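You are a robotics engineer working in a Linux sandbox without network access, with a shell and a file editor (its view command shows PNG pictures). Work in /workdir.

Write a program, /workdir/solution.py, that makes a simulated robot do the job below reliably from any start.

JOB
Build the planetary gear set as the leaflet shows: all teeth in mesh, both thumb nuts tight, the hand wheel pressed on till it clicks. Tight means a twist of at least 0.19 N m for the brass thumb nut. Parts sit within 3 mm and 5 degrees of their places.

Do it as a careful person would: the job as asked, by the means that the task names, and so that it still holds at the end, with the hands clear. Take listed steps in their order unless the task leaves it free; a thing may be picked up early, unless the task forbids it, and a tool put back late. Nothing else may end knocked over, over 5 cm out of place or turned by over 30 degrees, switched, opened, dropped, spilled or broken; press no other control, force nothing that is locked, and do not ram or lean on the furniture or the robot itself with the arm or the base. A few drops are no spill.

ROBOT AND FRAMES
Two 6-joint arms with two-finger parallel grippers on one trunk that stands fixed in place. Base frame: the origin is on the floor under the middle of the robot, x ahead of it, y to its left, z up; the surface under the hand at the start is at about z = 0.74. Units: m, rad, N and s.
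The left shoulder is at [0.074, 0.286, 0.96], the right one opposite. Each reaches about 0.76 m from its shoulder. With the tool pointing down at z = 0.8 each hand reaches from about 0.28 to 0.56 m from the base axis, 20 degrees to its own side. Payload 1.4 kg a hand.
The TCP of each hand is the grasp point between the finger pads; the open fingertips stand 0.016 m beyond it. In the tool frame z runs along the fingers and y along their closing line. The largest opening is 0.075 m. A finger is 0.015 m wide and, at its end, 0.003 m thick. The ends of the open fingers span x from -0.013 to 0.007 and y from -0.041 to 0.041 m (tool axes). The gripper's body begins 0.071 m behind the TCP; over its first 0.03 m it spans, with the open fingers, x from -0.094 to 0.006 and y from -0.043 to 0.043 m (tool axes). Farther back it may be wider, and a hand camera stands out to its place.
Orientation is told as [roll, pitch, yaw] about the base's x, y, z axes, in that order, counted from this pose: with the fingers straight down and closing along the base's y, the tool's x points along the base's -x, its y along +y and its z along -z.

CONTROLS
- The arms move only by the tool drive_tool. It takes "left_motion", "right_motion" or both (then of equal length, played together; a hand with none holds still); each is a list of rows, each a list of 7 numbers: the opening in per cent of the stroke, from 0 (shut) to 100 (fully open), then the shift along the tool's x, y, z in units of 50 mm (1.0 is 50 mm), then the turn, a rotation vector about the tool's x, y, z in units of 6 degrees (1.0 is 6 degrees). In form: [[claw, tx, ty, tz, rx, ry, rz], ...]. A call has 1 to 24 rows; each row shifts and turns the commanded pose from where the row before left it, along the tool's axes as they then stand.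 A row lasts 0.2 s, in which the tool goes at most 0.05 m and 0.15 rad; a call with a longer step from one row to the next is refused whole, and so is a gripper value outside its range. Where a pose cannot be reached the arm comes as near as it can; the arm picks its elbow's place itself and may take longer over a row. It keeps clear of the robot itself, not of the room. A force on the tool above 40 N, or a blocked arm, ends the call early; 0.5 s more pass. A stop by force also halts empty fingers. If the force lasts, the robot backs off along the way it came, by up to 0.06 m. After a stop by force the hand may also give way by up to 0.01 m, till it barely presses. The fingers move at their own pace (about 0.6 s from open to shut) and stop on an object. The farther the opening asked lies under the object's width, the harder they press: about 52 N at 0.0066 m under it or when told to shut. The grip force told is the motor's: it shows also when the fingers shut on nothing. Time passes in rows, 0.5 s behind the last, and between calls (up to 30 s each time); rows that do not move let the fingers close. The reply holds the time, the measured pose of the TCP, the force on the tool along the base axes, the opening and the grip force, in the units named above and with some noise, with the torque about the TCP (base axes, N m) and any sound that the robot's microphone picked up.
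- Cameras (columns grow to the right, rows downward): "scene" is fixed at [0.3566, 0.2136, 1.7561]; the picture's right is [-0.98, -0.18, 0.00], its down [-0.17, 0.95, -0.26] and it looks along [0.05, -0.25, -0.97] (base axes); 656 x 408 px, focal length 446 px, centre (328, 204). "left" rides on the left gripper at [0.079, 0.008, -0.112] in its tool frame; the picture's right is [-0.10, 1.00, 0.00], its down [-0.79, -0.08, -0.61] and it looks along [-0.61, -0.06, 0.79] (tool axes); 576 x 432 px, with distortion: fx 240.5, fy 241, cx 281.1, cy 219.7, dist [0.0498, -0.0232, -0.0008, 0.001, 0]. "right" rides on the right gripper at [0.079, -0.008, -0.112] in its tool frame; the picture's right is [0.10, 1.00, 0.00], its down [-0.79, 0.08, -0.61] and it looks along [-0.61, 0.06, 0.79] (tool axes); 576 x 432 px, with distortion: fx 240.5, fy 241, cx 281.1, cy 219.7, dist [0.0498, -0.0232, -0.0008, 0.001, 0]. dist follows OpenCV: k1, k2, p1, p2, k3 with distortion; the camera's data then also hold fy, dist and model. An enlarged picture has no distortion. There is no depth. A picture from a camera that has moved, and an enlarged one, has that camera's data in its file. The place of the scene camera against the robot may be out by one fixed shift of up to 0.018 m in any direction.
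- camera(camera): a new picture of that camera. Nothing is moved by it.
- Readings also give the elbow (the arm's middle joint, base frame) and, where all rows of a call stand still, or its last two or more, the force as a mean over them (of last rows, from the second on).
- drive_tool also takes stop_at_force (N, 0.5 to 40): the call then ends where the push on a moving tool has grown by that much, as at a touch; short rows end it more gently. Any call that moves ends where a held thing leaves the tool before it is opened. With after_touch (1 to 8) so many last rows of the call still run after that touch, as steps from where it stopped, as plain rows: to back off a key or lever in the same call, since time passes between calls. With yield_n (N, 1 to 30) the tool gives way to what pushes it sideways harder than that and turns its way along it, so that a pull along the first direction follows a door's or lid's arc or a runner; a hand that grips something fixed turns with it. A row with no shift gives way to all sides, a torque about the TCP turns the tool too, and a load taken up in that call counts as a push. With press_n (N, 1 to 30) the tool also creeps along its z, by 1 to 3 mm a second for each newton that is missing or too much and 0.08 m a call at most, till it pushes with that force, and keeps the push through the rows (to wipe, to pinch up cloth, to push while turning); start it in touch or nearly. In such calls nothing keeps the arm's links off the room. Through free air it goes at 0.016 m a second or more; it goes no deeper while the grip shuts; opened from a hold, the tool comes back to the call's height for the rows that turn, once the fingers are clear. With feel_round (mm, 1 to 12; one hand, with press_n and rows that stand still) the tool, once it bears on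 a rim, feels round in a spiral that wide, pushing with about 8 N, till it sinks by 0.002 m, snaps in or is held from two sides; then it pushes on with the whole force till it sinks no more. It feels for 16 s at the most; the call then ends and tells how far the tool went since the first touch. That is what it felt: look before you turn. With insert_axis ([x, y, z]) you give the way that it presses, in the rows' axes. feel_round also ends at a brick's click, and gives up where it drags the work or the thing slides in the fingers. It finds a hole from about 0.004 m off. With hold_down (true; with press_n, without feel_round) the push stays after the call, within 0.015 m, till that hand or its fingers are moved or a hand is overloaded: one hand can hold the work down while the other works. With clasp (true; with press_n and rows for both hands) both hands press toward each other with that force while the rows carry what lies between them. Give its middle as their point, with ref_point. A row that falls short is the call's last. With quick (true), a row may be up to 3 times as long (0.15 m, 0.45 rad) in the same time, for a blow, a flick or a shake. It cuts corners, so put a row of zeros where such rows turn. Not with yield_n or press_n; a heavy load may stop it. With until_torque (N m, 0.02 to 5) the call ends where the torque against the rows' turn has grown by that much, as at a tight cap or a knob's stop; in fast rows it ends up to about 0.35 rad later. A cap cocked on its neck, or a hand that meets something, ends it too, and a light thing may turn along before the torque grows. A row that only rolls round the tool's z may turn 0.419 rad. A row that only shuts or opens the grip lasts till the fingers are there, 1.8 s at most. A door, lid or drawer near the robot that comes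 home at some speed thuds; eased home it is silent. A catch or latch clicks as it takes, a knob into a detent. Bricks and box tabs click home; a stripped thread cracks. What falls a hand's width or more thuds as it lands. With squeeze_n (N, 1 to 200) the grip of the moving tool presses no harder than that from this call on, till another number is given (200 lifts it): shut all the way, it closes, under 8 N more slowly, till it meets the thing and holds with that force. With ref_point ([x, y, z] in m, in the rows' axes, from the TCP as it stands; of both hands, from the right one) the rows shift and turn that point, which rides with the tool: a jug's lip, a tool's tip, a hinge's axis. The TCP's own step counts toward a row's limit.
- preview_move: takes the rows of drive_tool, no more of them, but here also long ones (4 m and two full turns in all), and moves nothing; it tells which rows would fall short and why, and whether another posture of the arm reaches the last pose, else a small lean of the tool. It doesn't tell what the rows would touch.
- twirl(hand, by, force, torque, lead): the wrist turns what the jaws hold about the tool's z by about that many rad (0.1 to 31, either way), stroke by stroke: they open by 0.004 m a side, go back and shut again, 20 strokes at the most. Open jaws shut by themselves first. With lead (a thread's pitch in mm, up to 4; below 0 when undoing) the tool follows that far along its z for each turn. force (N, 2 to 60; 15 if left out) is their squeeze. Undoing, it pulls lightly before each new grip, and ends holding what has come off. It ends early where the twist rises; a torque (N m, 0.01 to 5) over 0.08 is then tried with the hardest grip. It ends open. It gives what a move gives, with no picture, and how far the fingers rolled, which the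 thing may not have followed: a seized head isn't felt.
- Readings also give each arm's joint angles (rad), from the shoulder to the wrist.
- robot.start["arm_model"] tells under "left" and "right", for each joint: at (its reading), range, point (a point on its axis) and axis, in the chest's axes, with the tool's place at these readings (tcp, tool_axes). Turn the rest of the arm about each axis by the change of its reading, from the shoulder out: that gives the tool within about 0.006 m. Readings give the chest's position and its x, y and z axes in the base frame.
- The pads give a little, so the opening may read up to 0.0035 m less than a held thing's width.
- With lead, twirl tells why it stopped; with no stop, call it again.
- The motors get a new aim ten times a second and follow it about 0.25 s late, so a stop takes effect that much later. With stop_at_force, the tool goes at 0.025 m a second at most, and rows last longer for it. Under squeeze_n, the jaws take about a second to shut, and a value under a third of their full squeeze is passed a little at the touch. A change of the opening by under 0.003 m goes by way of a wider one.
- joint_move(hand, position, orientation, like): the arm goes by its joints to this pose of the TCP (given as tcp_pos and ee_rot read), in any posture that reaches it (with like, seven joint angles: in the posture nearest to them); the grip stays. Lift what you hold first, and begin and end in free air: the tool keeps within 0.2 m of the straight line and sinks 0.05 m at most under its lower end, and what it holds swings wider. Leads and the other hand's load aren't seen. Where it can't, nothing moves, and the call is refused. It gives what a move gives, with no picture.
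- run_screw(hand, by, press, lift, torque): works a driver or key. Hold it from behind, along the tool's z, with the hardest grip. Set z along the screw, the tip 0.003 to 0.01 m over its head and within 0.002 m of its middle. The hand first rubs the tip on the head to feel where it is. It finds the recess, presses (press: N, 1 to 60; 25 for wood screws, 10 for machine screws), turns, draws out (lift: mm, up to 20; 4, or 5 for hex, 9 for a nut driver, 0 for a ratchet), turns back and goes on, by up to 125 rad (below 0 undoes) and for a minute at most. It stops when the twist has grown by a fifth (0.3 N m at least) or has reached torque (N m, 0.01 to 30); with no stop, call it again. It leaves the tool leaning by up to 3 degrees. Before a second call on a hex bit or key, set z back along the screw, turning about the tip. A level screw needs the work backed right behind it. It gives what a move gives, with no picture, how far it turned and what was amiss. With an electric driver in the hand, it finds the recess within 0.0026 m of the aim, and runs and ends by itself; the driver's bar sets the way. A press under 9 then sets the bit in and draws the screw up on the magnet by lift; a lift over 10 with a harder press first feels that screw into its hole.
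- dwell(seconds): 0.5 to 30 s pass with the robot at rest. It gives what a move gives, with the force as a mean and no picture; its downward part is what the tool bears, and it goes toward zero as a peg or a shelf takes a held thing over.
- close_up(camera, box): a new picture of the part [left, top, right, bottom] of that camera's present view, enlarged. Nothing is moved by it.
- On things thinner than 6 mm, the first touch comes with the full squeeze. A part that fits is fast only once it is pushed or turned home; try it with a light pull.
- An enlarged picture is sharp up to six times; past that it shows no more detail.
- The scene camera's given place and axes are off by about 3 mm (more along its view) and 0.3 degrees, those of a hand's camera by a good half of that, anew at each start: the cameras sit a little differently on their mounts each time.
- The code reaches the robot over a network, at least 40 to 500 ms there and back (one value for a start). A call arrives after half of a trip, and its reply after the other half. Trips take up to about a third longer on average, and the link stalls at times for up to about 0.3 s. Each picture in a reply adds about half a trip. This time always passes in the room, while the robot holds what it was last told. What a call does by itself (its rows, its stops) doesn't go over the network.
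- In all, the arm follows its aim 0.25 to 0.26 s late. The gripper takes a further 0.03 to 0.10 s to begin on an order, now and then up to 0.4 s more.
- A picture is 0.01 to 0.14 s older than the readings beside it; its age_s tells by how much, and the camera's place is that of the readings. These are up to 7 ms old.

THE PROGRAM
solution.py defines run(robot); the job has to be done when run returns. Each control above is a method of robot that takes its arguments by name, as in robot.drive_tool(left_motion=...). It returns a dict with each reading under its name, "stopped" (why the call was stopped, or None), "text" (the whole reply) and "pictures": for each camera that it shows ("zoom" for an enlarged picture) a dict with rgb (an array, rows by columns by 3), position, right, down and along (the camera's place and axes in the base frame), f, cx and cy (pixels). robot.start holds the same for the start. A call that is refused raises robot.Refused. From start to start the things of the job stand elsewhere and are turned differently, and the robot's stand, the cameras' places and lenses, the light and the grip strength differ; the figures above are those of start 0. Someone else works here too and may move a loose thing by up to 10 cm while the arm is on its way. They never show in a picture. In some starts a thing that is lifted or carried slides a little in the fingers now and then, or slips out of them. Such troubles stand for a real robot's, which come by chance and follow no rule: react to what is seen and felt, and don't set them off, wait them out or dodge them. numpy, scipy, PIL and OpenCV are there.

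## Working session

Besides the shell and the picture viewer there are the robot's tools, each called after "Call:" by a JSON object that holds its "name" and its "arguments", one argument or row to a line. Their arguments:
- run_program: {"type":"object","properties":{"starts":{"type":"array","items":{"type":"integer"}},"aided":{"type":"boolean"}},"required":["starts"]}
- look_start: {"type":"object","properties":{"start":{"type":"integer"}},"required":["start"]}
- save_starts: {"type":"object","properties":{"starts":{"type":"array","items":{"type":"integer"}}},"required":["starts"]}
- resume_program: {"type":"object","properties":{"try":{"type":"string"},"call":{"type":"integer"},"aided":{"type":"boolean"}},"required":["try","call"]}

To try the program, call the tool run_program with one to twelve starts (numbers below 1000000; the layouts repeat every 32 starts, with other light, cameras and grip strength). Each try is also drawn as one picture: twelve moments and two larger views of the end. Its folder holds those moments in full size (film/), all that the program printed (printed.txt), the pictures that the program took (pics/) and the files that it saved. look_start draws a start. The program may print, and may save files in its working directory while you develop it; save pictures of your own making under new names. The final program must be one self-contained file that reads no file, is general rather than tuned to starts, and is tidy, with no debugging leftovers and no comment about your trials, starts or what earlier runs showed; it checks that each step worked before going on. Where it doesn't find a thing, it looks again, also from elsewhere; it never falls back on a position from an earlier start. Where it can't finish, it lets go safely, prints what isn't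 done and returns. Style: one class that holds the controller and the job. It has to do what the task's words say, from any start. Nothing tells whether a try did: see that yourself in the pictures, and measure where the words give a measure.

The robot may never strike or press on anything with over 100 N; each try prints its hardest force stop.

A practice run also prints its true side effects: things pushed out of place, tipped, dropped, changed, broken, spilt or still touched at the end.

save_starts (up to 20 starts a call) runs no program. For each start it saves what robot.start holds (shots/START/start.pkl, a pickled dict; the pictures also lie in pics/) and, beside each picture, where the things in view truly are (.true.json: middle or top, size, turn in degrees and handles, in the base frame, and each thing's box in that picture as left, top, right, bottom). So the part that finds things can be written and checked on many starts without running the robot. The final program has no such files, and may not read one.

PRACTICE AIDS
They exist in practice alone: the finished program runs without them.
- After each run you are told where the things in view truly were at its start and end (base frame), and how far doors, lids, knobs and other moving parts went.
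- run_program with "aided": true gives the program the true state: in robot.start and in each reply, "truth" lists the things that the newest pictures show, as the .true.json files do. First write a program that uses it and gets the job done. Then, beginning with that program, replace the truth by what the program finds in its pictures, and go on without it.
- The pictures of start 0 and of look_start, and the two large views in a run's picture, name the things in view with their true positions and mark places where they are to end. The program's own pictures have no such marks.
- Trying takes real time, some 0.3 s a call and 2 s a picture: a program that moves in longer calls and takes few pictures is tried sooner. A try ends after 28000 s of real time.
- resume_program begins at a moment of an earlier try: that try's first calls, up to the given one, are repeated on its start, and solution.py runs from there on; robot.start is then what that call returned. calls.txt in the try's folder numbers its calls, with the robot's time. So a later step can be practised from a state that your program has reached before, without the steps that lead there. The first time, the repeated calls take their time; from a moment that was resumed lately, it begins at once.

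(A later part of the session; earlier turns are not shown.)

```bash
cd /workdir; cat src/a_base.py
```

```text
"""Builds the planetary gear set.

The scene camera takes stock of the parts. Each arm is calibrated by looking at the plate, and the
plate is drawn to where the arms reach it well. Every part is then measured by the hand's camera
before it is gripped, measured again in the fingers over the plate, lowered gently and checked.
"""
import functools
import itertools
import math
from types import SimpleNamespace as Record

import cv2
import numpy as np
from scipy.optimize import least_squares

MM = 1e-3
DEG = math.pi / 180
UP = np.array([0.0, 0.0, 1.0])
TABLE = 0.74
TRANSIT = TABLE + 0.076  # hands and what they carry pass above this height


# ---------------------------------------------------------------- poses

def rot(x=0.0, y=0.0, z=0.0):
    """The matrix of a rotation vector."""
    return cv2.Rodrigues(np.array([x, y, z], float))[0]


def rotvec(R):
    v = np.array([R[2, 1] - R[1, 2], R[0, 2] - R[2, 0], R[1, 0] - R[0, 1]]) / 2
    sine = np.linalg.norm(v)
    return v if sine < 1e-9 else v * math.atan2(sine, (np.trace(R[:3, :3]) - 1) / 2) / sine


def pose(p=(0, 0, 0), R=None):
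    T = np.eye(4)
    T[:3, 3] = p
    if R is not None:
        T[:3, :3] = R
    return T


def twist(x):
    return pose(x[:3], rot(*x[3:]))


def spin(angle, p=(0, 0, 0)):
    return pose(p, rot(z=angle))


def inv(T):
    return pose(-T[:3, :3].T @ T[:3, 3], T[:3, :3].T)


def apply(T, P):
    return np.asarray(P, float) @ T[:3, :3].T + T[:3, 3]


def raised(T, dz):
    return pose(dz * UP) @ T


def heading(T):
    return math.atan2(T[1, 0], T[0, 0])


def lean(T):
    return math.acos(np.clip(T[2, 2], -1, 1))


def level(T, z=None):
    """The pose set upright, at its own height or at the given one."""
    return spin(heading(T), [*T[:2, 3], T[2, 3] if z is None else z])


def wrap(angle, period=2 * math.pi):
    return (angle + period / 2) % period - period / 2


def gap(A, B):
    """The horizontal distance of two poses."""
    return float(np.linalg.norm(A[:2, 3] - B[:2, 3]))


def turn_between(A, B):
    return float(np.linalg.norm(rotvec(A[:3, :3].T @ B[:3, :3])))


def camera_pose(picture):
    u, _, vt = np.linalg.svd(np.array([picture[k] for k in ("right", "down", "along")]).T)
    return pose(picture["position"], u @ vt)


# ---------------------------------------------------------------- arms

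SHOULDER, UPPER_ARM, FOREARM, WRIST_LINK = 0.02, 0.264, 0.2523, 0.074
WRIST = np.array([-0.044, 0, -0.1663])  # in the tool frame
DOWN = np.diag([-1.0, 1, -1])
JOINT_LOW = np.array([-2.0, -1.0, 0.5, -1.15, -1.3, -1.92])
JOINT_HIGH = np.array([2.0, 1.95, 2.65, 1.7, 1.3, 1.92])
# Expected sizes of an arm's errors: its base, joint zeros, sag by reach and the camera's mount.
ARM_ERRORS = np.r_[[12 * MM] * 2, 3 * MM, [0.1 * DEG] * 2, DEG, [2 * DEG] * 6, [0.02] * 3,
                   [1.5 * MM] * 3, [0.2 * DEG] * 3]


def tool_pose(p, yaw=0.0, pitch=0.0, roll=0.0):
    return pose(p, rot(z=yaw) @ rot(y=pitch) @ rot(x=roll) @ DOWN)


def forward(base, q):
    """The tool's pose for the joint angles: swing, shoulder, elbow, wrist, side tilt and roll."""
    swing, shoulder, elbow, wrist, side, roll = q
    pitch = shoulder + elbow + wrist - math.pi
    r = SHOULDER + UPPER_ARM * math.sin(shoulder) + FOREARM * math.sin(shoulder + elbow)
    z = UPPER_ARM * math.cos(shoulder) + FOREARM * math.cos(shoulder + elbow)
    centre = rot(z=swing) @ [r - WRIST_LINK * math.sin(pitch), 0, z - WRIST_LINK * math.cos(pitch)]
    R = rot(z=swing) @ rot(y=pitch) @ rot(x=side) @ rot(z=roll) @ DOWN
    return pose(base + centre - R @ WRIST, R)


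def inverse(base, T):
    """The joint angles for a pose of the tool; out of reach, those of the stretched arm."""
    x, y, z = apply(T, WRIST) - base
    swing = math.atan2(y, x)
    M = rot(z=-swing) @ T[:3, :3] @ DOWN
    pitch = math.atan2(M[0, 2], M[2, 2])
    r, z = math.hypot(x, y) - SHOULDER + WRIST_LINK * math.sin(pitch), z + WRIST_LINK * math.cos(pitch)
    cosine = (r * r + z * z - UPPER_ARM ** 2 - FOREARM ** 2) / (2 * UPPER_ARM * FOREARM)
    elbow = math.acos(max(-1, min(1, cosine)))
    shoulder = math.atan2(r, z) - math.atan2(FOREARM * math.sin(elbow), UPPER_ARM + FOREARM * math.cos(elbow))
    return np.array([swing, shoulder, elbow, pitch + math.pi - shoulder - elbow,
                     -math.asin(max(-1, min(1, M[1, 2]))), math.atan2(M[1, 0], M[1, 1])])


def joint_errors(errors, q):
    """How far the joints truly stand from their readings."""
    hand = 0.13 * math.sin(q[1] + q[2] + q[3])
    fore = hand + FOREARM * math.sin(q[1] + q[2])
    return errors[6:12] + np.r_[0, errors[12:15] * [fore + UPPER_ARM * math.sin(q[1]), fore, hand], 0, 0]


def true_pose(base, errors, q):
    return twist(errors[:6]) @ forward(base, q + joint_errors(errors, q))


def joints_for(arm, T):
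    """The readings at which the arm's tool truly stands at T."""
    q = true = inverse(arm.base, inv(twist(arm.errors[:6])) @ T)
    for _ in range(2):
        q = true - joint_errors(arm.errors, q)
    return q


def reaches(arm, T):
    q = joints_for(arm, T)
    return bool((q > JOINT_LOW).all() and (q < JOINT_HIGH).all())


def radius(arm, T):
    return float(np.linalg.norm(T[:2, 3] - arm.base[:2]))


def to_cylinder(arm, T):
    """A tool pose as bearing, radius and height round the shoulder, with yaw, pitch and roll."""
    bearing = math.atan2(*(T[:2, 3] - arm.base[:2])[::-1])
    M = rot(z=-bearing) @ T[:3, :3] @ DOWN
    return np.array([bearing, radius(arm, T), T[2, 3], heading(M), -math.asin(M[2, 0]), math.atan2(M[2, 1], M[2, 2])])


def from_cylinder(arm, c):
    return tool_pose([*(arm.base[:2] + polar(c[1], c[0])[0]), c[2]], c[0] + c[3], c[4], c[5])


# Sections of a finger in the tool frame: z, from x, to x, thickness (mm).
FINGER = np.array([(16, -5, 7, 3), (-12, -29, 7, 8), (-35, -54, 7, 17), (-52, -90, 7, 25), (-100, -94, 7, 25)])
FINGER_TIP = np.array([7 * MM, 0, 16 * MM])
STROKE = 0.075


@functools.lru_cache
def finger_points(width):
    """Points on both fingers at this opening, in the tool frame."""
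    points = []
    for z in np.r_[16:-36:-3, -40:-101:-12]:
        x0, x1, thick = (np.interp(-z, -FINGER[:, 0], FINGER[:, k]) for k in (1, 2, 3))
        points += itertools.product(np.linspace(x0, x1, int((x1 - x0) / 5) + 2),
                                    np.linspace(0, thick, int(thick / 5) + 2) + width / MM / 2, [z])
    points = np.array(points) * MM
    return np.vstack([points, points * [1, -1, 1]])


def body_points(mount):
    """Points on the hand's camera, its stalk and the wrist, in the tool frame."""
    cube = np.array(list(itertools.product(np.linspace(-1, 1, 5), repeat=3)))
    return np.vstack([apply(mount, cube * 0.016 - [0, 0, 0.01]),
                      np.linspace(mount[:3, 3], WRIST, 24), WRIST + cube * 0.05])


# ---------------------------------------------------------------- shapes (given in mm)

def polar(r, a):
    return np.c_[r * np.cos(a), r * np.sin(a)]


def toothed(n, flank):
    """The outline of n teeth, each flank given as (radius, half width) from root to tip."""
    steps = np.arange(0, len(flank) - 0.9, 0.5)
    r, w = (np.interp(steps, range(len(flank)), column) for column in zip(*flank))
    a = np.arcsin(w / r)
    r, a = np.r_[r, r[::-1], r[0]], np.r_[-a, a[::-1], math.pi / n]
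    return polar(np.tile(r, n), (a + 2 * math.pi / n * np.arange(n)[:, None]).ravel())


def fluted(n, outer, depth):
    a = np.arange(8 * n) * math.pi / 4 / n
    return polar(outer - depth * (1 - np.cos(n * a)) / 2, a)


def rounded(discs, n=240):
    """The convex outline round discs (x, y, radius), in n even steps."""
    a = np.arange(360) * DEG
    reach = [x * np.cos(a) + y * np.sin(a) + r for x, y, r in discs]
    x, y, r = np.array(discs, float)[np.argmax(reach, 0)].T
    P = np.c_[x, y] + polar(r, a)
    P = np.vstack([P, P[:1]])
    s = np.r_[0, np.cumsum(np.linalg.norm(np.diff(P, axis=0), axis=1))]
    return np.array([np.interp(np.arange(n) * s[-1] / n, s, column) for column in P.T]).T


def prism(outline, z0, z1, edges, at=(0, 0), hole=None, weight=1.0):
    """An upright solid; outline and hole are radii or polygons round its axis.

    edges names what pictures show of it: top rim, bottom rim, sides, the hole's rim and lower rim.
    """
    def loop(o):
        if np.isscalar(o):
            o = polar(o, np.linspace(0, 2 * math.pi, int(np.clip(6 * o, 24, 160)), endpoint=False))
        radii = np.interp(np.linspace(-math.pi, math.pi, 1441), np.arctan2(o[:, 1], o[:, 0]),
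                          np.linalg.norm(o, axis=1), period=2 * math.pi)
        return o * MM, radii * MM

    s = Record(z0=z0 * MM, z1=z1 * MM, at=np.array(at) * MM, edges=edges, weight=weight,
               round=np.isscalar(outline), hole=None)
    s.outline, s.outer = loop(outline)
    s.radius = s.outer.max()
    if hole is not None:
        s.hole, s.inner = loop(hole)
    return s


def loops(s, z):
    """The outline of a solid, and that of its hole, at a height."""
    return [np.c_[o + s.at, np.full(len(o), z)] for o in (s.outline, s.hole) if o is not None]


def corners(solids, T):
    return apply(T, np.vstack([loops(s, z)[0][::4] for s in solids for z in (s.z0, s.z1)]))


def inside(s, P, grow=0.0):
    """Which points lie in the solid, grown by a margin."""
    x, y = P[..., 0] - s.at[0], P[..., 1] - s.at[1]
    r, k = np.hypot(x, y), np.rint((np.arctan2(y, x) / math.pi + 1) * 720).astype(int)
    hit = (r < s.outer[k] + grow) & (P[..., 2] > s.z0 - grow) & (P[..., 2] < s.z1 + grow)
    return hit if s.hole is None else hit & (r > s.inner[k] - grow)


def blocked(solids, P, eye, grow=-0.12 * MM):
    """Which of the lines from the points P to the eye pass through the solids."""
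    D = eye - P
    dz = np.where(np.abs(D[:, 2]) < 1e-7, 1e-7, D[:, 2])
    a = (D[:, :2] ** 2).sum(1) + 1e-12
    result = np.zeros(len(P), bool)
    for s in solids:
        Q = P[:, :2] - s.at
        b = (Q * D[:, :2]).sum(1)
        half = np.sqrt(np.maximum(b * b - a * ((Q * Q).sum(1) - (s.radius + grow) ** 2), 0))
        low, high = (s.z0 - grow - P[:, 2]) / dz, (s.z1 + grow - P[:, 2]) / dz
        t0 = np.maximum(np.maximum(np.minimum(low, high), (-b - half) / a), 0)
        t1 = np.minimum(np.minimum(np.maximum(low, high), (-b + half) / a), 1)
        i = np.flatnonzero((t1 > t0) & ~result)
        t = t0[i, None] + (t1 - t0)[i, None] * np.linspace(0.002, 0.998, 16)
        result[i] = inside(s, P[i, None] + t[..., None] * D[i, None], grow).any(1)
    return result


def contour(solids, eye):
    """Points, tangents and weights along the edges that the solids may show to the eye."""
    out = []
    for s in solids:
        for key, loop, z in (("t", s.outline, s.z1), ("b", s.outline, s.z0),
                             ("h", s.hole, s.z1), ("l", s.hole, s.z0)):
            if key in s.edges:
                t = np.roll(loop, -1, 0) - np.roll(loop, 1, 0)
                t /= np.linalg.norm(t, axis=1)[:, None]
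                out.append(np.c_[loop + s.at, np.full(len(t), z), t, np.tile([0, s.weight], (len(t), 1))])
        if "s" in s.edges:
            d = eye[:2] - s.at
            side = math.acos(min(1, s.radius / np.linalg.norm(d)))
            z = np.linspace(s.z0, s.z1, round((s.z1 - s.z0) / MM) + 2)[1:-1]
            for xy in s.at + polar(s.radius, math.atan2(d[1], d[0]) + np.array([side, -side])):
                out.append(np.c_[np.tile(xy, (len(z), 1)), z, np.tile([0, 0, 1, s.weight], (len(z), 1))])
    out = np.vstack(out)
    return out[:, :3], out[:, 3:6], out[:, 6]


# ---------------------------------------------------------------- the kit

def kind(name, solids, colour, period, handles, seats=(), entry=0, outline=None):
    """A kind of part; lengths in mm, angles in degrees.

    period: the turn after which it looks the same (0 for a round part)
    handles: (x, y, heading, height of the finger tips, width) for each way to grip it
    seats: (x, y, z) of its places on the plate; entry: how far above them it meets other parts
    outline: the solid whose outline is sought from above
    """
    return Record(name=name, solids=solids, colour=colour, period=period * DEG, entry=entry * MM,
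                  handles=[(spin(a * DEG, [x * MM, y * MM, z * MM]), w * MM) for x, y, a, z, w in handles],
                  seats=[pose(np.array(s) * MM) for s in seats], outline=outline or solids[0],
                  height=max(s.z1 for s in solids), radius=solids[0].radius)


PINS = [(x, y) for x in (-25.46, 25.46) for y in (-25.46, 25.46)]
POSTS = [(-86, 0), (86, 0)]
TEETH = [prism(toothed(12, [(14.4, 2.4), (17, 2.27), (18.7, 1.72), (20.4, 0.7)]), 1.5, 10, "b"),
         prism(toothed(12, [(14.4, 1.2), (17, 1.06), (18.7, 0.85), (20.3, 0.4)]), 0, 12.5, "t")]

PLATE = kind("plate", [prism(rounded([(x, y, 14) for x in (-89.8, 89.8) for y in (-61.7, 61.7)]), 0, 11.1, "tb",
                             weight=2),
                       prism(3.9, 12, 21.9, "tbs")]
             + [prism(3.9, 12, 32.9, "tbs", at) for at in PINS]
             + [prism(2.9, 12, 60, "bs", at, weight=0.5) for at in POSTS],
             "solid", 180, [(x, y, a, z, 7.8) for a in range(0, 360, 20)
                           for x, y, z in [(0, 0, 14)] + [(*at, 20) for at in PINS]])
SUN = kind("sun gear", TEETH + [prism(7.45, 12, 38.7, "tbs"), prism(4.4, 38.7, 47.6, "tbs")], "yellow", 30,
           [(0, 0, a, 22, 15) for a in (0, 15)], [(0, 0, 12)], 10, prism(17.5, 0, 20, ""))
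PLANET = kind("planet gear", TEETH + [prism(8.95, 12, 24, "tbsh", hole=4.17)], "green", 30,
              [(0, 0, a, 15, 18) for a in (0, 15)], [(*at, 12) for at in PINS], 21, prism(17.5, 0, 16, ""))
RING = kind("ring gear", [prism(65, 0, 21.5, "tbsh", hole=57.3),
                          prism(60, 0.3, 10, "l", hole=toothed(36, [(51.7, 4.0), (54, 3.0), (57.2, 1.4)]), weight=0.5),
                          prism(60, 0, 11.9, "h", hole=toothed(36, [(51.6, 4.06), (54, 3.5), (57.2, 3.1)]), weight=0.5)],
            "warm", 10, [(0, y, 0, 14.5, 7.7) for y in (-61.2, 61.2)], [(0, 0, 12)], 13,
            prism(65, 0, 22, "", hole=54))
SLEEVE = kind("spacer sleeve", [prism(8, 0, 28, "tbs"), prism(3.3, 27.1, 27.95, "")], "dark", 0,
              [(0, 0, 0, 15, 16)], [(*at, 12) for at in POSTS], 49)
BRIDGE = kind("bridge", [prism(rounded([(86, 0, 10.8), (-86, 0, 10.8), (0, 0, 16.8)]), 0, 8.1, "tbh", hole=7.9)],
              "blue", 180, [(x, 0, 0, 1.5, 33.6 - abs(x) / 8) for x in (0, -25, 25)], [(0, 0, 40)], 21)
NUT = kind("thumb nut", [prism(fluted(18, 13, 0.75), 4.85, 14, "tbh", hole=3.8), prism(6, 0, 4.85, "")], "brass", 20,
           [(0, 0, 0, 4, 26)], [(*at, 48) for at in POSTS], 13, prism(12.5, 6, 14, ""))
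WHEEL = kind("hand wheel", [prism(fluted(14, 21.1, 1.8), 0, 16, "tb")], "red", 360 / 14,
             [(0, 0, 0, 4, 42)], [(0, 0, 50.7)], 9, prism(20, 0, 16, ""))
LEAFLET_ORDER = [SUN, PLANET, RING, SLEEVE, BRIDGE, NUT, WHEEL]


def turns(k):
    """The turns that leave a part of this kind as it looks."""
    step = k.period or 15 * DEG
    return [spin(a) for a in np.arange(0, 2 * math.pi - step / 2, step)]


def grasp(handle, tilt):
    """The tool's pose for a handle, leaning about the fingers' closing line."""
    T = tool_pose([0, 0, 0], pitch=-tilt)
    tip = [-FINGER_TIP[0] * max(0, 1 - tilt / (45 * DEG)), 0, 0]
    return handle @ pose(tip - apply(T, FINGER_TIP)) @ T
```

```bash
cd /workdir; cat src/b_vision.py
```

```text
# ---------------------------------------------------------------- pictures

MAT_COLOUR = np.log([146, 176, 193]).astype(np.float32)


def pixel(view, P):
    """Where points of the base frame lie in a view."""
    X = apply(inv(view.pose), P)
    return X[..., :2] / np.maximum(X[..., 2:], 1e-3) * view.f + view.centre


def sample(image, uv, border=cv2.BORDER_REPLICATE):
    uv = np.clip(uv, -1e4, 1e4).astype(np.float32)
    return cv2.remap(image, uv[..., 0], uv[..., 1], cv2.INTER_LINEAR, borderMode=border)


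def make_view(picture, T, cast):
    """A picture taken from the pose T, freed of its camera's colour cast."""
    rgb = picture["rgb"].astype(np.float32)
    return Record(pose=T, f=picture["f"], centre=np.array([picture["cx"], picture["cy"]]) - 0.5,
                  size=np.array(rgb.shape[1::-1]), clear=np.ones(rgb.shape[:2], np.float32), masks={},
                  tone=cv2.GaussianBlur(np.sqrt(rgb + 8) * 14, (0, 0), 0.7),
                  log=np.log(cv2.GaussianBlur(rgb, (0, 0), 0.7) + 6) - cast)


def colour_cast(view):
    """How the mat, which is the commonest light blue on the table, differs from its usual colour."""
    x, y = np.meshgrid(np.arange(0.32, 0.64, 0.003), np.arange(-0.3, 0.45, 0.003))
    uv = pixel(view, np.dstack([x, y, np.full_like(x, TABLE)]))
    colours = sample(view.log, uv)[sample(view.clear, uv, cv2.BORDER_CONSTANT) > 0.5]
    r, g, b = colours.T
    colours = colours[(b - r > 0.03) & (b - r < 0.65) & (b - g < 0.3) & (b - g > -0.05)]
    if len(colours) < 200:
        raise RuntimeError("the mat is not in view")
    return np.median(colours[colours[:, 1] >= np.median(colours[:, 1])], axis=0) - MAT_COLOUR


def colour_mask(view, colour):
    """From -1 to 1: how surely each pixel has this colour; 0 where the fingers hide it."""
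    if colour not in view.masks:
        r, g, b = cv2.split(view.log)
        light = g - MAT_COLOUR[1]
        warm = np.minimum(np.maximum(r, g - 0.15) - b - 0.22, 0.25 - (g - r))
        terms = {"green": lambda: (g - r - 0.35, 2 * (g - b - 0.04)),
                 "blue": lambda: (b - r - 0.62, 2 * (b - g - 0.26)),
                 "warm": lambda: (warm,),
                 "yellow": lambda: (warm, 0.68 - (r - g)),
                 "brass": lambda: (np.maximum(warm, np.minimum(0.15 - (b - r), 2 * (light - 0.1))), 0.68 - (r - g)),
                 "red": lambda: (warm, r - g - 0.55),
                 "dark": lambda: (2 * (0.3 - np.abs(b - r)), 0.25 - (g - r), -0.85 - light),
                 "solid": lambda: (-0.15 * colour_mask(view, "mat"),),
                 "mat": lambda: (2 * (b - r - 0.165), 2 * (g - r - 0.07), 0.66 - (b - r), b - g + 0.06, light + 1.5)}
        view.masks[colour] = np.clip(np.minimum.reduce(terms[colour]()) / 0.15, -1, 1) * view.clear
    return view.masks[colour]


def silhouette(view, solids, T, shrink):
    """The solids' shadow in a view that is shrunk by a whole factor."""
    image = np.zeros(view.size[::-1] // shrink, np.uint8)
    for s in solids:
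        ends = pixel(view, apply(T, [[*s.at, s.z0], [*s.at, s.z1]]))
        for z in np.linspace(s.z0, s.z1, 2 + min(30, int(np.linalg.norm(ends[1] - ends[0]) / shrink / 1.5))):
            uv = [np.clip(pixel(view, apply(T, o)), -1e4, 1e4) for o in loops(s, z)]
            cv2.fillPoly(image, [np.int32(((o + 0.5) / shrink - 0.5) * 16) for o in uv], 1, shift=4)
    return image


def search(view, k, poses, reach, sigma):
    """The pose, moved across the view by up to reach, whose shadow best matches the part's colour.

    Its distance is the likeliest one for a place whose errors are sigma.
    """
    eye, place = view.pose[:3, 3], poses[0][:3, 3]
    scale = view.f / np.linalg.norm(place - eye)
    shrink = max(1, int(0.45 * MM * scale))
    w, h = view.size // shrink
    mask = cv2.resize(colour_mask(view, k.colour)[:h * shrink, :w * shrink], (w, h), interpolation=cv2.INTER_AREA)
    pad, rim = int(reach * scale / shrink) + 1, 2 * int(0.08 * k.radius * scale / shrink) + 3
    mask = cv2.copyMakeBorder(mask, pad, pad, pad, pad, cv2.BORDER_CONSTANT, value=0)
    best = -math.inf, poses[0], np.zeros(2)
    for T in poses:
        shadow = silhouette(view, k.solids, T, shrink)
        wider = cv2.dilate(shadow, np.ones((rim, rim), np.uint8))
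        x, y, w, h = cv2.boundingRect(wider)
        if w:
            template = (np.float32(2) * shadow - wider)[y:y + h, x:x + w]
            scores = cv2.matchTemplate(mask[y:y + h + 2 * pad, x:x + w + 2 * pad], template, cv2.TM_CCORR)
            _, score, _, peak = cv2.minMaxLoc(scores)
            if score > best[0]:
                best = score, T, (np.array(peak) - pad) * shrink
    _, T, shift = best
    ray = view.pose[:3, :3] @ np.r_[(pixel(view, place) + shift - view.centre) / view.f, 1]
    weighted = ray / np.square(sigma[:3])
    return pose(eye + ray * (weighted @ (place - eye)) / (weighted @ ray), T[:3, :3])


def measure(view, solids, T, reach, mask=None, others=()):
    """Finds the solids' edges in a view, within reach of where the pose T puts them.

    With a mask, only the outer outline is sought, as the border of that mask.
    others are the things that may hide the edges.
    """
    eye = apply(inv(T), view.pose[:3, 3])
    P, tangent, weight = contour(solids, eye)
    uv = pixel(view, apply(T, P))
    keep = (uv > 3).all(1) & (uv < view.size - 4).all(1) & (sample(view.clear, uv[None])[0] > 0.99)
    keep &= ~blocked(solids, P, eye)
    for other in others:
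        into = inv(other.pose) @ T
        keep &= ~blocked(other.kind.solids, apply(into, P), apply(into, eye), 0.5 * MM)
    normal = np.cross(tangent, eye - P)
    normal /= np.linalg.norm(normal, axis=1)[:, None] + 1e-12
    if mask is not None:
        left, right = (blocked(solids, eye + 2 * (P + side * 0.4 * MM * normal - eye), eye, 0) for side in (1, -1))
        keep &= left != right
        normal[left] *= -1
    if not keep.any():
        return None
    P, uv, normal, weight = P[keep], uv[keep], normal[keep], weight[keep]
    along = pixel(view, apply(T, P + 1e-4 * tangent[keep])) - uv
    across = along[:, ::-1] * [-1, 1] / (np.linalg.norm(along, axis=1)[:, None] + 1e-12)
    outward = ((pixel(view, apply(T, P + 1e-4 * normal)) - uv) * across).sum(1)
    across *= np.sign(outward)[:, None]
    scale = np.abs(outward) / 1e-4 + 1e-9
    span = max(2.0, reach * np.median(scale))
    s = np.arange(-round(2 * span) - 3, round(2 * span) + 4) / 2
    lines = uv[:, None] + s[:, None] * across[:, None]
    if mask is None:
        profile = sum(sample(view.tone, lines + k * across[:, None, ::-1] * [1, -1]) for k in (-1, 0, 1)) / 3
        slope = (np.linalg.norm(profile[:, 2:] - profile[:, :-2], axis=2) - 1.2) / 6
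    else:
        profile = sample(mask, lines)
        slope = (profile[:, :-2] - profile[:, 2:]) * (np.abs(profile[:, :-2] + profile[:, 2:]) < 1.6) * 3
    s, rows = s[2:-2], np.arange(len(P))
    before, here, after = slope[:, :-2], slope[:, 1:-1], slope[:, 2:]
    peaks = np.sqrt(np.maximum(here, 0)) * (here >= before) * (here > after) * np.exp(-(s / span) ** 2)
    k = peaks.argmax(1)
    a, b, c = before[rows, k], here[rows, k], after[rows, k]
    offset = s[k] + np.clip((a - c) / np.minimum(a - 2 * b + c, -1e-6), -1, 1) / 4
    return Record(P=P, uv=uv, normal=normal, miss=offset / scale, scale=scale, weight=weight,
                  found=np.clip(b, 0, 1) * (peaks[rows, k] > 0))


def fit(view, k, guess, sigma, others=(), start=None, coarse=(3, 2, 1), fine=(0.7, 0.5, 0.4)):
    """The pose of a part that best matches the view and a guess whose errors are sigma (mm, degrees).

    The outline of its colour is matched within the coarse reaches, then all its edges within the
    fine ones (mm). The result tells what share of the edges was found in place, and how many.
    """
    stiffness = np.diag(1 / (np.array(sigma) * np.repeat([MM, DEG], 3)) ** 2)
    T = guess if start is None else start
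    for reach, mask in [(r, colour_mask(view, k.colour)) for r in coarse] + [(r, None) for r in fine]:
        m = measure(view, k.solids, T, reach * MM, mask, others)
        if m is None:
            good, weight = np.zeros(1), np.ones(1)
            continue
        J = np.c_[m.normal, np.cross(m.P, m.normal)]
        noise = np.hypot(0.1 * MM, 0.35 / m.scale)
        back = inv(T) @ guess
        back = np.r_[back[:3, 3], rotvec(back)]
        x = np.zeros(6)
        for _ in range(5):
            error = (m.miss - J @ x) / np.maximum(0.6 * reach * MM, 2 * noise)
            w = m.weight * m.found / (1 + error ** 2) ** 2 / noise ** 2 / 8
            x = np.linalg.solve(J.T @ (J * w[:, None]) + stiffness, J.T @ (w * m.miss) + stiffness @ back)
        T = T @ twist(x)
        good, weight = (np.abs(m.miss - J @ x) < 2.2 * noise) & (m.found > 0.1), m.weight
    return Record(kind=k, pose=T, share=float(good @ weight / weight.sum()), count=int(good.sum()))


def find(view, thing, sigma, reach, angles=(0,), others=()):
    """Fits a thing that may lie as far as reach from its pose, and be turned by one of the angles."""
    k, start = thing.kind, thing.pose
    for span in (reach, 4 * MM):
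        start = search(view, k, [pose(start[:3, 3], thing.pose[:3, :3]) @ spin(a) for a in angles], span, sigma)
    coarse = (8, 5, 3, 2, 1) if k.radius > 0.05 else (3, 2, 1)
    return fit(view, k, pose(thing.pose[:3, 3], start[:3, :3]), sigma, others, start, coarse)


# ---------------------------------------------------------------- maps of the table

CELL = 1.5 * MM
MAP_ORIGIN = np.array([0.05, -0.66])
MAP_SHAPE = 880, 540
MAP_POINTS = np.dstack(np.meshgrid(*(np.arange(n) for n in MAP_SHAPE[::-1]))) * CELL + MAP_ORIGIN


def cell(P):
    return (np.asarray(P)[..., :2] - MAP_ORIGIN) / CELL


def lookup(image, P):
    column, row = np.moveaxis(np.clip(np.rint(cell(P)).astype(int), 0, np.array(MAP_SHAPE[::-1]) - 1), -1, 0)
    return image[row, column]


def disc(r):
    n = 2 * round(r / CELL) + 1
    return cv2.getStructuringElement(cv2.MORPH_ELLIPSE, (n, n))


def draw(image, polygons, value=1):
    cv2.fillPoly(image, [np.int32(cell(P) * 16) for P in polygons], value, shift=4)
    return image


def footprints(things):
    """The map of what the things cover."""
    image = np.zeros(MAP_SHAPE, np.uint8)
    for t in things:
        draw(image, [apply(t.pose, loops(t.kind.solids[0], 0)[0])])
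    return image


def heights(things):
    """The map of how high the things stand."""
    image = np.full(MAP_SHAPE, TABLE - 0.01, np.float32)
    tops = [[apply(t.pose, o) for o in loops(s, s.z1)] for t in things for s in t.kind.solids]
    for top in sorted(tops, key=lambda top: top[0][:, 2].max()):
        draw(image, top, float(top[0][:, 2].max()))
    return image


def distances(covered):
    """The map of the distance to what is covered."""
    return cv2.distanceTransform(np.uint8(covered == 0), cv2.DIST_L2, 5) * CELL


def overhead(views, colour, z):
    """The map of where the views show a colour, taking it to lie at the height z."""
    total = 0
    for view in views:
        lens = np.array([[view.f, 0, view.centre[0]], [0, view.f, view.centre[1]], [0, 0, 1]])
        plane = np.array([[CELL, 0, MAP_ORIGIN[0]], [0, CELL, MAP_ORIGIN[1]], [0, 0, z], [0, 0, 1]])
        total = total + cv2.warpPerspective(colour_mask(view, colour), lens @ inv(view.pose)[:3] @ plane,
                                            MAP_SHAPE[::-1], flags=cv2.INTER_LINEAR | cv2.WARP_INVERSE_MAP)
    return np.uint8(total > 0)


def spot(views, k, ground):
    """Where patches of this kind's colour and shape lie amid the ground, with a score for each."""
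    mask = overhead(views, k.colour, TABLE + (k.outline.z0 + k.outline.z1) / 2)
    if k.colour == "dark":
        _, labels, boxes, _ = cv2.connectedComponentsWithStats(mask)
        mask *= (boxes[:, 2:4].max(1) * CELL < 0.08)[labels]
    shrink = 1 if k.outline.round else 4
    mask, ground = (cv2.resize(np.float32(m), None, fx=1 / shrink, fy=1 / shrink, interpolation=cv2.INTER_AREA)
                    for m in (mask, ground))
    step = CELL * shrink
    half = int((k.radius + 0.016) / step)
    best, angles = np.zeros_like(mask), np.zeros_like(mask)
    for angle in [0.0] if k.outline.round else np.arange(0, math.pi, 3 * DEG):
        outline = [np.int32((apply(spin(angle), o)[:, :2] / step + half) * 16) for o in loops(k.outline, 0)]
        shape = cv2.fillPoly(np.zeros((2 * half + 1,) * 2, np.float32), outline, 1, shift=4)
        rim = cv2.dilate(shape, disc(0.012 / shrink)) - cv2.dilate(shape, disc(0.003 / shrink))
        score = cv2.filter2D(mask, -1, shape / shape.sum() - rim / rim.sum())
        score *= np.clip(cv2.filter2D(ground, -1, rim / rim.sum()) / 0.45, 0, 1)
        angles[score > best] = angle
        best = np.maximum(best, score)
    found = []
    while len(found) < 8 and best.max() > 0.45:
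        _, score, _, peak = cv2.minMaxLoc(best)
        near = cv2.circle(np.zeros(best.shape, np.uint8), peak, int(1.7 * k.radius / step), 1, -1) > 0
        middle = np.argwhere(near & (best > score - 0.03)).mean(0)[::-1]
        place = MAP_ORIGIN + ((middle + 0.5) * shrink - 0.5) * CELL
        found.append(Record(kind=k, score=score, pose=spin(angles[peak[::-1]], [*place, TABLE])))
        best[near] = 0
    return found
```

```bash
cd /workdir; sed -n 1,340p src/c_job.py
```

```text
# ---------------------------------------------------------------- the job

class GearSetBuilder:
    """Drives both arms and builds the gear set. A step that fails raises RuntimeError and is tried anew."""

    def __init__(self, robot):
        self.robot = robot
        self.state = dict(robot.start)
        self.arms = [self.new_arm("left", 1), self.new_arm("right", -1)]
        self.scene = Record(picture=robot.start["pictures"]["scene"], lift=0.0, cast=None)
        self.plate = None
        self.loose = []  # parts that lie about
        self.fitted = []  # parts on the plate, with their poses on it
        self.doubted = []  # finds that did not stand a closer look
        self.room = self.walls = None

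    def new_arm(self, name, side):
        picture, reading = self.robot.start["pictures"][name], self.reading(name)
        mount = inv(reading) @ camera_pose(picture)
        return Record(name=name, side=side, base=np.array([0.06, 0.3 * side, 0.96]), command=reading,
                      opening=self.state[name + "_gripper_width"], errors=np.zeros(len(ARM_ERRORS)),
                      picture=picture, mount=mount, body=body_points(mount), cast=None, load=None, parked=False)

    # ------------------------------------------------------------ moving

    def call(self, tool, **arguments):
        reply = getattr(self.robot, tool)(**arguments)
        self.state.update(reply)
        return reply

    def reading(self, name):
        roll, pitch, yaw = self.state[name + "_ee_rot"]
        return tool_pose(self.state[name + "_tcp_pos"], yaw, pitch, roll)

    def width(self, arm):
        return self.state[arm.name + "_gripper_width"]

    def where(self, arm, reading=None):
        """Where the tool truly is."""
        reading = self.reading(arm.name) if reading is None else reading
        return true_pose(arm.base, arm.errors, inverse(arm.base, reading))

    def lead(self, arm):
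        """How far the command lies ahead of the soft arm."""
        return arm.command[:3, 3] - self.reading(arm.name)[:3, 3]

    def drive(self, arm, path, lead=(0, 0, 0), pace=0.04, rest=0, **options):
        """Takes the tool through true poses, commanding it ahead by lead. Returns the last reply."""
        rows = []
        for T in path:
            goal = pose(lead) @ forward(arm.base, joints_for(arm, T))
            R = arm.command[:3, :3]
            shift, turn = goal[:3, 3] - arm.command[:3, 3], rotvec(R.T @ goal[:3, :3])
            n = max(1, math.ceil(max(np.linalg.norm(shift) / pace, np.linalg.norm(turn) / 0.145)))
            rows += [np.r_[(R @ rot(*turn * i / n)).T @ shift / 0.05, turn / (6 * DEG)] / n for i in range(n)]
            arm.command = goal
        claw = float(np.clip(100 * arm.opening / STROKE, 0, 100))
        rows = [[claw, *map(float, row)] for row in rows + [np.zeros(6)] * rest]
        arm.parked = False
        for i in range(0, len(rows), 24):
            reply = self.call("drive_tool", **{arm.name + "_motion": rows[i:i + 24]}, **options)
            if reply["stopped"]:
                break
        if reply["stopped"] or turn_between(arm.command, self.reading(arm.name)) > 12 * DEG:
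            arm.command = self.reading(arm.name)
        return reply

    def set_jaws(self, arm, opening):
        arm.opening = opening
        self.drive(arm, [], rest=2)

    def lowest(self, arm, T):
        """The height of the lowest point of the hand and its load."""
        points = [finger_points(STROKE), arm.body] + ([corners(arm.load.kind.solids, arm.load.pose)] if arm.load else [])
        return apply(T, np.vstack(points))[:, 2].min()

    def aloft(self, arm, T, height=TRANSIT):
        """The pose raised clear of all parts, and drawn in as far as the arm's reach needs."""
        T = raised(T, max(0, height - self.lowest(arm, T)))
        while joints_for(arm, T)[2] < 0.4 and radius(arm, T) > 0.2:
            T = from_cylinder(arm, to_cylinder(arm, T) - [0, 0.004, 0, 0, 0, 0])
        return T

    def travel(self, arm, T, rest=2):
        """Goes up, round the shoulder and down to T, with the other arm out of the way."""
        if not any(other.parked for other in self.arms if other is not arm):
            self.park(*[other for other in self.arms if other is not arm])
        self.swing(arm, T, rest)

    def swing(self, arm, T, rest):
        start = self.where(arm, arm.command)
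        a, b = to_cylinder(arm, start), to_cylinder(arm, T)
        length = math.hypot((b - a)[0] * max(a[1], b[1]), *(b - a)[1:3])
        n = 1 + int(max(length / 0.036, turn_between(start, T) / 0.13, abs(b - a)[3] / 0.13))
        path = [self.aloft(arm, from_cylinder(arm, a + (b - a) * t)) for t in np.linspace(0, 1, n + 1)]
        reply = self.drive(arm, path + [T], rest=rest)
        if reply["stopped"] or np.linalg.norm(self.where(arm)[:3, 3] - T[:3, 3]) > 0.025:
            raise RuntimeError(f"the {arm.name} arm fell short ({reply['stopped']})")

    def park(self, *arms):
        for arm in arms:
            if not arm.parked:
                self.swing(arm, from_cylinder(arm, [arm.side * 75 * DEG, 0.3, 0.95, 0, 0, 0]), 0)
                arm.parked = True

    def settle(self, arm, T, tries=3):
        """Brings the tool exactly to T through free air, making up for the joints' friction."""
        for _ in range(tries):
            here = self.where(arm)
            low = here[2, 3] - T[2, 3]
            if gap(here, T) < 0.6 * MM and abs(low) < 1.2 * MM and turn_between(here, T) < 0.8 * DEG:
                return
            self.drive(arm, [raised(T, low) if -1.2 * MM < low < 0 else T], self.lead(arm), pace=0.008)

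    def relax(self, arm):
        """Takes back the command to where the tool is, so that it will not spring when it lets go."""
        self.drive(arm, [self.where(arm)], pace=0.01)

    # ------------------------------------------------------------ looking

    def close_up(self, name, picture, T, points, margin):
        """An enlarged picture of the points, from a camera that stands at T."""
        X = apply(inv(T), points)
        depth = np.maximum(X[:, 2:], 0.03)
        u = X[:, :2] / depth
        u = u * (1 + picture.get("dist", [0])[0] * np.minimum((u * u).sum(1, keepdims=True), 0.6))
        size = np.array(picture["rgb"].shape[1::-1])
        low, high = (np.clip((u + side * margin / depth) * picture["f"] + [picture["cx"], picture["cy"]], 0, size)
                     for side in (-1, 1))
        low, high = low.min(0), high.max(0)
        extent = size * np.clip(((high - low) / size).max(), 1 / 6, 1)
        corner = np.clip((low + high - extent) / 2, 0, size - extent)
        box = [int(v) for v in (*corner, *(corner + extent))]
        return self.call("close_up", camera=name, box=box)["pictures"]["zoom"]

    def scene_view(self, points, margin=0.0):
        scene = self.scene
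        T = raised(camera_pose(scene.picture), scene.lift)
        picture = self.close_up("scene", scene.picture, T, points, margin)
        return make_view(picture, raised(camera_pose(picture), scene.lift), 0 if scene.cast is None else scene.cast)

    def hand_view(self, arm, points, margin):
        """A calibrated view of the points from the arm's camera."""
        mount = arm.mount @ twist(arm.errors[15:])
        picture = self.close_up(arm.name, arm.picture, self.where(arm) @ mount, points, margin)
        reading = camera_pose(picture) @ inv(arm.mount)
        tool = self.where(arm, reading)
        view = make_view(picture, tool @ mount, 0 if arm.cast is None else arm.cast)
        view.q, view.tool = inverse(arm.base, reading), tool
        for side in (1, -1):
            sections = [[(x, side * (self.width(arm) / MM / 2 + y), z) for x in (x0 - 2, x1 + 1.5) for y in (-1.2, thick + 2)]
                        for z, x0, x1, thick in FINGER + [1.5, 0, 0, 0]]
            for pair in zip(sections, sections[1:]):
                uv = np.clip(pixel(view, apply(tool, np.vstack(pair) * MM)), -2e4, 2e4)
                cv2.fillConvexPoly(view.clear, cv2.convexHull(np.int32(uv)), 0)
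        return view

    def on_plate(self, plate=None):
        """The fitted parts in the base frame."""
        plate = self.plate if plate is None else plate
        return [Record(kind=p.kind, pose=plate.pose @ p.pose) for p in self.fitted]

    def things(self, without=None):
        return [t for t in [self.plate, *self.loose] if t is not without] + self.on_plate()

    def held(self, arm):
        return [Record(kind=arm.load.kind, pose=self.where(arm) @ arm.load.pose)] if arm.load else []

    def see_plate(self, arm, reach=0.02):
        """Measures the plate with the hand's camera, and returns it as seen from this posture."""
        view = self.hand_view(arm, corners(PLATE.solids, self.plate.pose), reach / 2)
        others = self.things(self.plate) + self.held(arm)
        seen = find(view, self.plate, (8, 8, 2, 0.3, 0.3, 4), reach, np.arange(-6, 7, 3) * DEG, others)
        if seen.share < 0.4 or seen.count < 60:
            raise RuntimeError("the plate is not where it was")
        self.plate.pose = level(seen.pose, TABLE)
        return seen

    def see_part(self, arm, part, reach):
        """Measures a part that stands upright, and notes its pose as seen from this posture."""
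        k = part.kind
        view = self.hand_view(arm, corners(k.solids, part.pose), reach)
        phases = np.arange(-4, 4) * k.period / 8 if k.period else [0]
        angles = phases if k.outline.round else np.arange(-6, 7, 3) * DEG
        seen = find(view, part, (15, 15, 2, 0.4, 0.4, 5), reach, angles, self.things(part))
        if seen.share < 0.5 or seen.count < 40:
            raise RuntimeError(f"the {k.name} is not where it was")
        part.pose = level(seen.pose)

    def see_load(self, arm):
        """Measures how the part sits in the fingers."""
        k = arm.load.kind
        if abs(self.width(arm) - arm.load.width) > 3 * MM:
            arm.load = None
            raise RuntimeError(f"the {k.name} has slipped out of the fingers")
        expected, = self.held(arm)
        view = self.hand_view(arm, corners(k.solids, expected.pose), 0.008)
        angles = np.arange(-2, 3) * min(k.period / 6, 3 * DEG) if k.period else [0]
        seen = find(view, expected, (2, 2, 0.8, 1.5, 1.5, 4), 0.008, angles)
        if seen.share < 0.45 or seen.count < 30:
            raise RuntimeError(f"the {k.name} cannot be made out in the fingers")
        arm.load.pose = inv(view.tool) @ seen.pose

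    # ------------------------------------------------------------ taking stock

    def missing(self, k):
        return len(k.seats) - sum(p.kind is k for p in self.fitted + self.loose)

    def survey(self):
        """Finds the plate, the loose parts and the free table with the scene camera."""
        self.park(*self.arms)
        if self.scene.cast is None:
            self.scene.cast = colour_cast(self.scene_view([[0.3, -0.3, TABLE], [0.65, 0.45, TABLE]], 0.2))
        views = [self.scene_view([[x, y + dy, TABLE] for x in (0.17, 0.78) for dy in (0, 0.39)])
                 for y in (-0.55, -0.19, 0.17)]
        mat = cv2.morphologyEx(overhead(views, "mat", TABLE), cv2.MORPH_OPEN, disc(0.003))
        self.note_plate(spot(views, PLATE, mat))
        self.loose = []
        self.note_parts(views, mat)
        _, labels, boxes, _ = cv2.connectedComponentsWithStats(mat)
        patches = np.isin(labels, 1 + np.flatnonzero(boxes[1:, 4] > 0.2 * boxes[1:, 4].max()))
        table = cv2.fillConvexPoly(np.zeros_like(mat), cv2.convexHull(cv2.findNonZero(np.uint8(patches))), 1)
        free = table & (cv2.morphologyEx(mat, cv2.MORPH_CLOSE, disc(0.006)) | (distances(footprints(self.things())) < 0.035))
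        self.room = distances(free == 0)
        self.walls = cv2.morphologyEx(table - free, cv2.MORPH_OPEN, disc(0.02)) * (MAP_POINTS[..., 0] > 0.5)

    def note_plate(self, finds):
        if not finds:
            raise RuntimeError("the plate is not in view")
        T = finds[0].pose
        if self.plate is None:
            self.plate = Record(kind=PLATE, pose=T)
        turn = wrap(heading(T) - heading(self.plate.pose), math.pi)
        if gap(T, self.plate.pose) > 0.014 or abs(turn) > 6 * DEG:
            self.plate.pose = spin(heading(self.plate.pose) + turn, T[:3, 3])

    def note_parts(self, views, mat):
        """Adds the likeliest finds to the loose parts, as many of each kind as are missing."""
        plate = footprints([self.plate])
        finds = [f for k in LEAFLET_ORDER if self.missing(k) > 0 for f in spot(views, k, mat | plate)]
        for f in finds:
            f.score -= 0.25 * lookup(plate, f.pose[:3, 3]) + 0.3 * sum(
                d.kind is f.kind and gap(d.pose, f.pose) < 0.012 for d in self.doubted)
        for f in sorted(finds, key=lambda f: -f.score):
            P = f.pose[:3, 3] + 5 * MM * UP
            taken = any(inside(t.kind.outline, apply(inv(level(t.pose, TABLE)), P), 0.008) for t in self.things(self.plate))
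            if self.missing(f.kind) > 0 and not taken and min(radius(arm, f.pose) for arm in self.arms) < 0.75:
                self.loose.append(f)

    def look_from_above(self):
        """Seeks missing parts with the hands' cameras."""
        for arm, bearing in itertools.product(self.arms, (-35 * DEG, 10 * DEG)):
            if any(self.missing(k) > 0 for k in LEAFLET_ORDER):
                self.set_jaws(arm, STROKE)
                self.travel(arm, from_cylinder(arm, [bearing * arm.side, 0.32, 0.97, 0, 0.1, 0]))
                views = [self.hand_view(arm, [self.where(arm)[:3, 3]], 1.0)]
                self.note_parts(views, overhead(views, "mat", TABLE))

    def measure_plate(self):
        """The plate's exact pose in the scene camera's view."""
        view = self.scene_view(corners(PLATE.solids, self.plate.pose), 0.03)
        seen = find(view, self.plate, (15, 15, 12, 0.3, 0.3, 4), 0.025, np.arange(-4, 5, 2) * DEG, self.loose)
        if seen.share < 0.35:
            raise RuntimeError("the plate cannot be made out")
        return seen.pose

    # ------------------------------------------------------------ calibrating

    def calibrate(self):
        """Ties the scene camera and both arms to the plate, which must lie still meanwhile."""
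        self.survey()
        before = self.measure_plate()
        self.scene.lift += TABLE - before[2, 3]
        self.plate.pose = level(before, TABLE)
        for arm in self.arms:
            self.calibrate_arm(arm)
        self.park(*self.arms)
        after = self.measure_plate()
        if gap(before, after) > 2 * MM or turn_between(before, after) > DEG:
            raise RuntimeError("the plate was moved")

    def plate_in_camera(self, arm, errors, q):
        return inv(true_pose(arm.base, errors, q) @ arm.mount @ twist(errors[15:])) @ self.plate.pose

    @staticmethod
    def mismatch(A, B):
        D = inv(A) @ B
        return np.r_[D[:3, 3] / (0.6 * MM), rotvec(D) / (0.15 * DEG)]

    def lookouts(self, arm, count):
        """Postures that see the plate and together tell most about the arm's errors."""
        random = np.random.default_rng(0)
        outline = corners(PLATE.solids[:1], self.plate.pose)
        hand = np.vstack([finger_points(STROKE), arm.body])
        options = []
        for _ in range(6000):
            c = random.uniform([-1.1, 0.2, 0.83, -1.8, -0.9, -0.35], [0.4, 0.58, 0.98, 1.8, 0.25, 0.35])
            T = from_cylinder(arm, c * [arm.side, 1, 1, 1, 1, 1])
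            X = apply(inv(T @ arm.mount), outline)
            u, P = X[:, :2] / np.maximum(X[:, 2:], 0.01), apply(T, hand)
            if (np.abs(u).max(0) < [0.95, 0.8]).all() and u[:, 1].mean() < -0.05 and X[:, 2].mean() < 0.42 \
                    and P[:, 2].min() > TRANSIT + 0.012 and reaches(arm, T) \
                    and not lookup(self.walls, P + [0.03, 0, 0]).any():
                q = joints_for(arm, T)
                usual = self.plate_in_camera(arm, arm.errors, q)
                J = np.array([self.mismatch(usual, self.plate_in_camera(arm, arm.errors + e, q))
                              for e in np.diag(ARM_ERRORS) / 100]) * 100
                options.append(Record(pose=T, q=q, gain=J @ J.T, offset=np.linalg.norm(u.mean(0) - [0, -0.35])))
                if len(options) == 150:
                    break
        if len(options) < count:
            raise RuntimeError(f"the {arm.name} camera cannot get a view of the plate")
        chosen = [min(options, key=lambda o: o.offset + abs(o.q[5]) / 4)]
        while len(chosen) < count:
            known = np.eye(len(ARM_ERRORS)) + sum(o.gain for o in chosen)
            chosen.append(max(options, key=lambda o: np.linalg.slogdet(known + o.gain)[1]))
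        return [o.pose for o in chosen[:1] + sorted(chosen[1:], key=lambda o: o.q[5])]

    def calibrate_arm(self, arm):
        sights = []

        def residuals(errors):
            return np.concatenate([errors / ARM_ERRORS] + [
                self.mismatch(seen, self.plate_in_camera(arm, errors, q)) for q, seen in sights])

        arm.opening = STROKE
        for T in self.lookouts(arm, 12):
            self.travel(arm, T, rest=3)
            if arm.cast is None:
                arm.cast = colour_cast(self.hand_view(arm, [T[:3, 3]], 1.0))
            reach = 0.07 if len(sights) < 4 else 0.03
            view = self.hand_view(arm, corners(PLATE.solids, self.plate.pose), reach * 0.6)
            seen = find(view, self.plate, (25, 25, 25, 3, 3, 4), reach, np.arange(-9, 10, 3) * DEG)
            seen = fit(view, PLATE, seen.pose, (9, 9, 9, 3, 3, 3), coarse=(3, 2, 1))
            if seen.share > 0.55:
                sights.append((view.q, inv(view.pose) @ seen.pose))
                arm.errors = least_squares(residuals, arm.errors, x_scale=ARM_ERRORS, loss="soft_l1", f_scale=2).x
        if len(sights) < 7 or np.median(np.abs(residuals(arm.errors))) > 1.5:
            arm.errors = np.zeros(len(ARM_ERRORS))
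            raise RuntimeError(f"the {arm.name} arm could not be calibrated")
```

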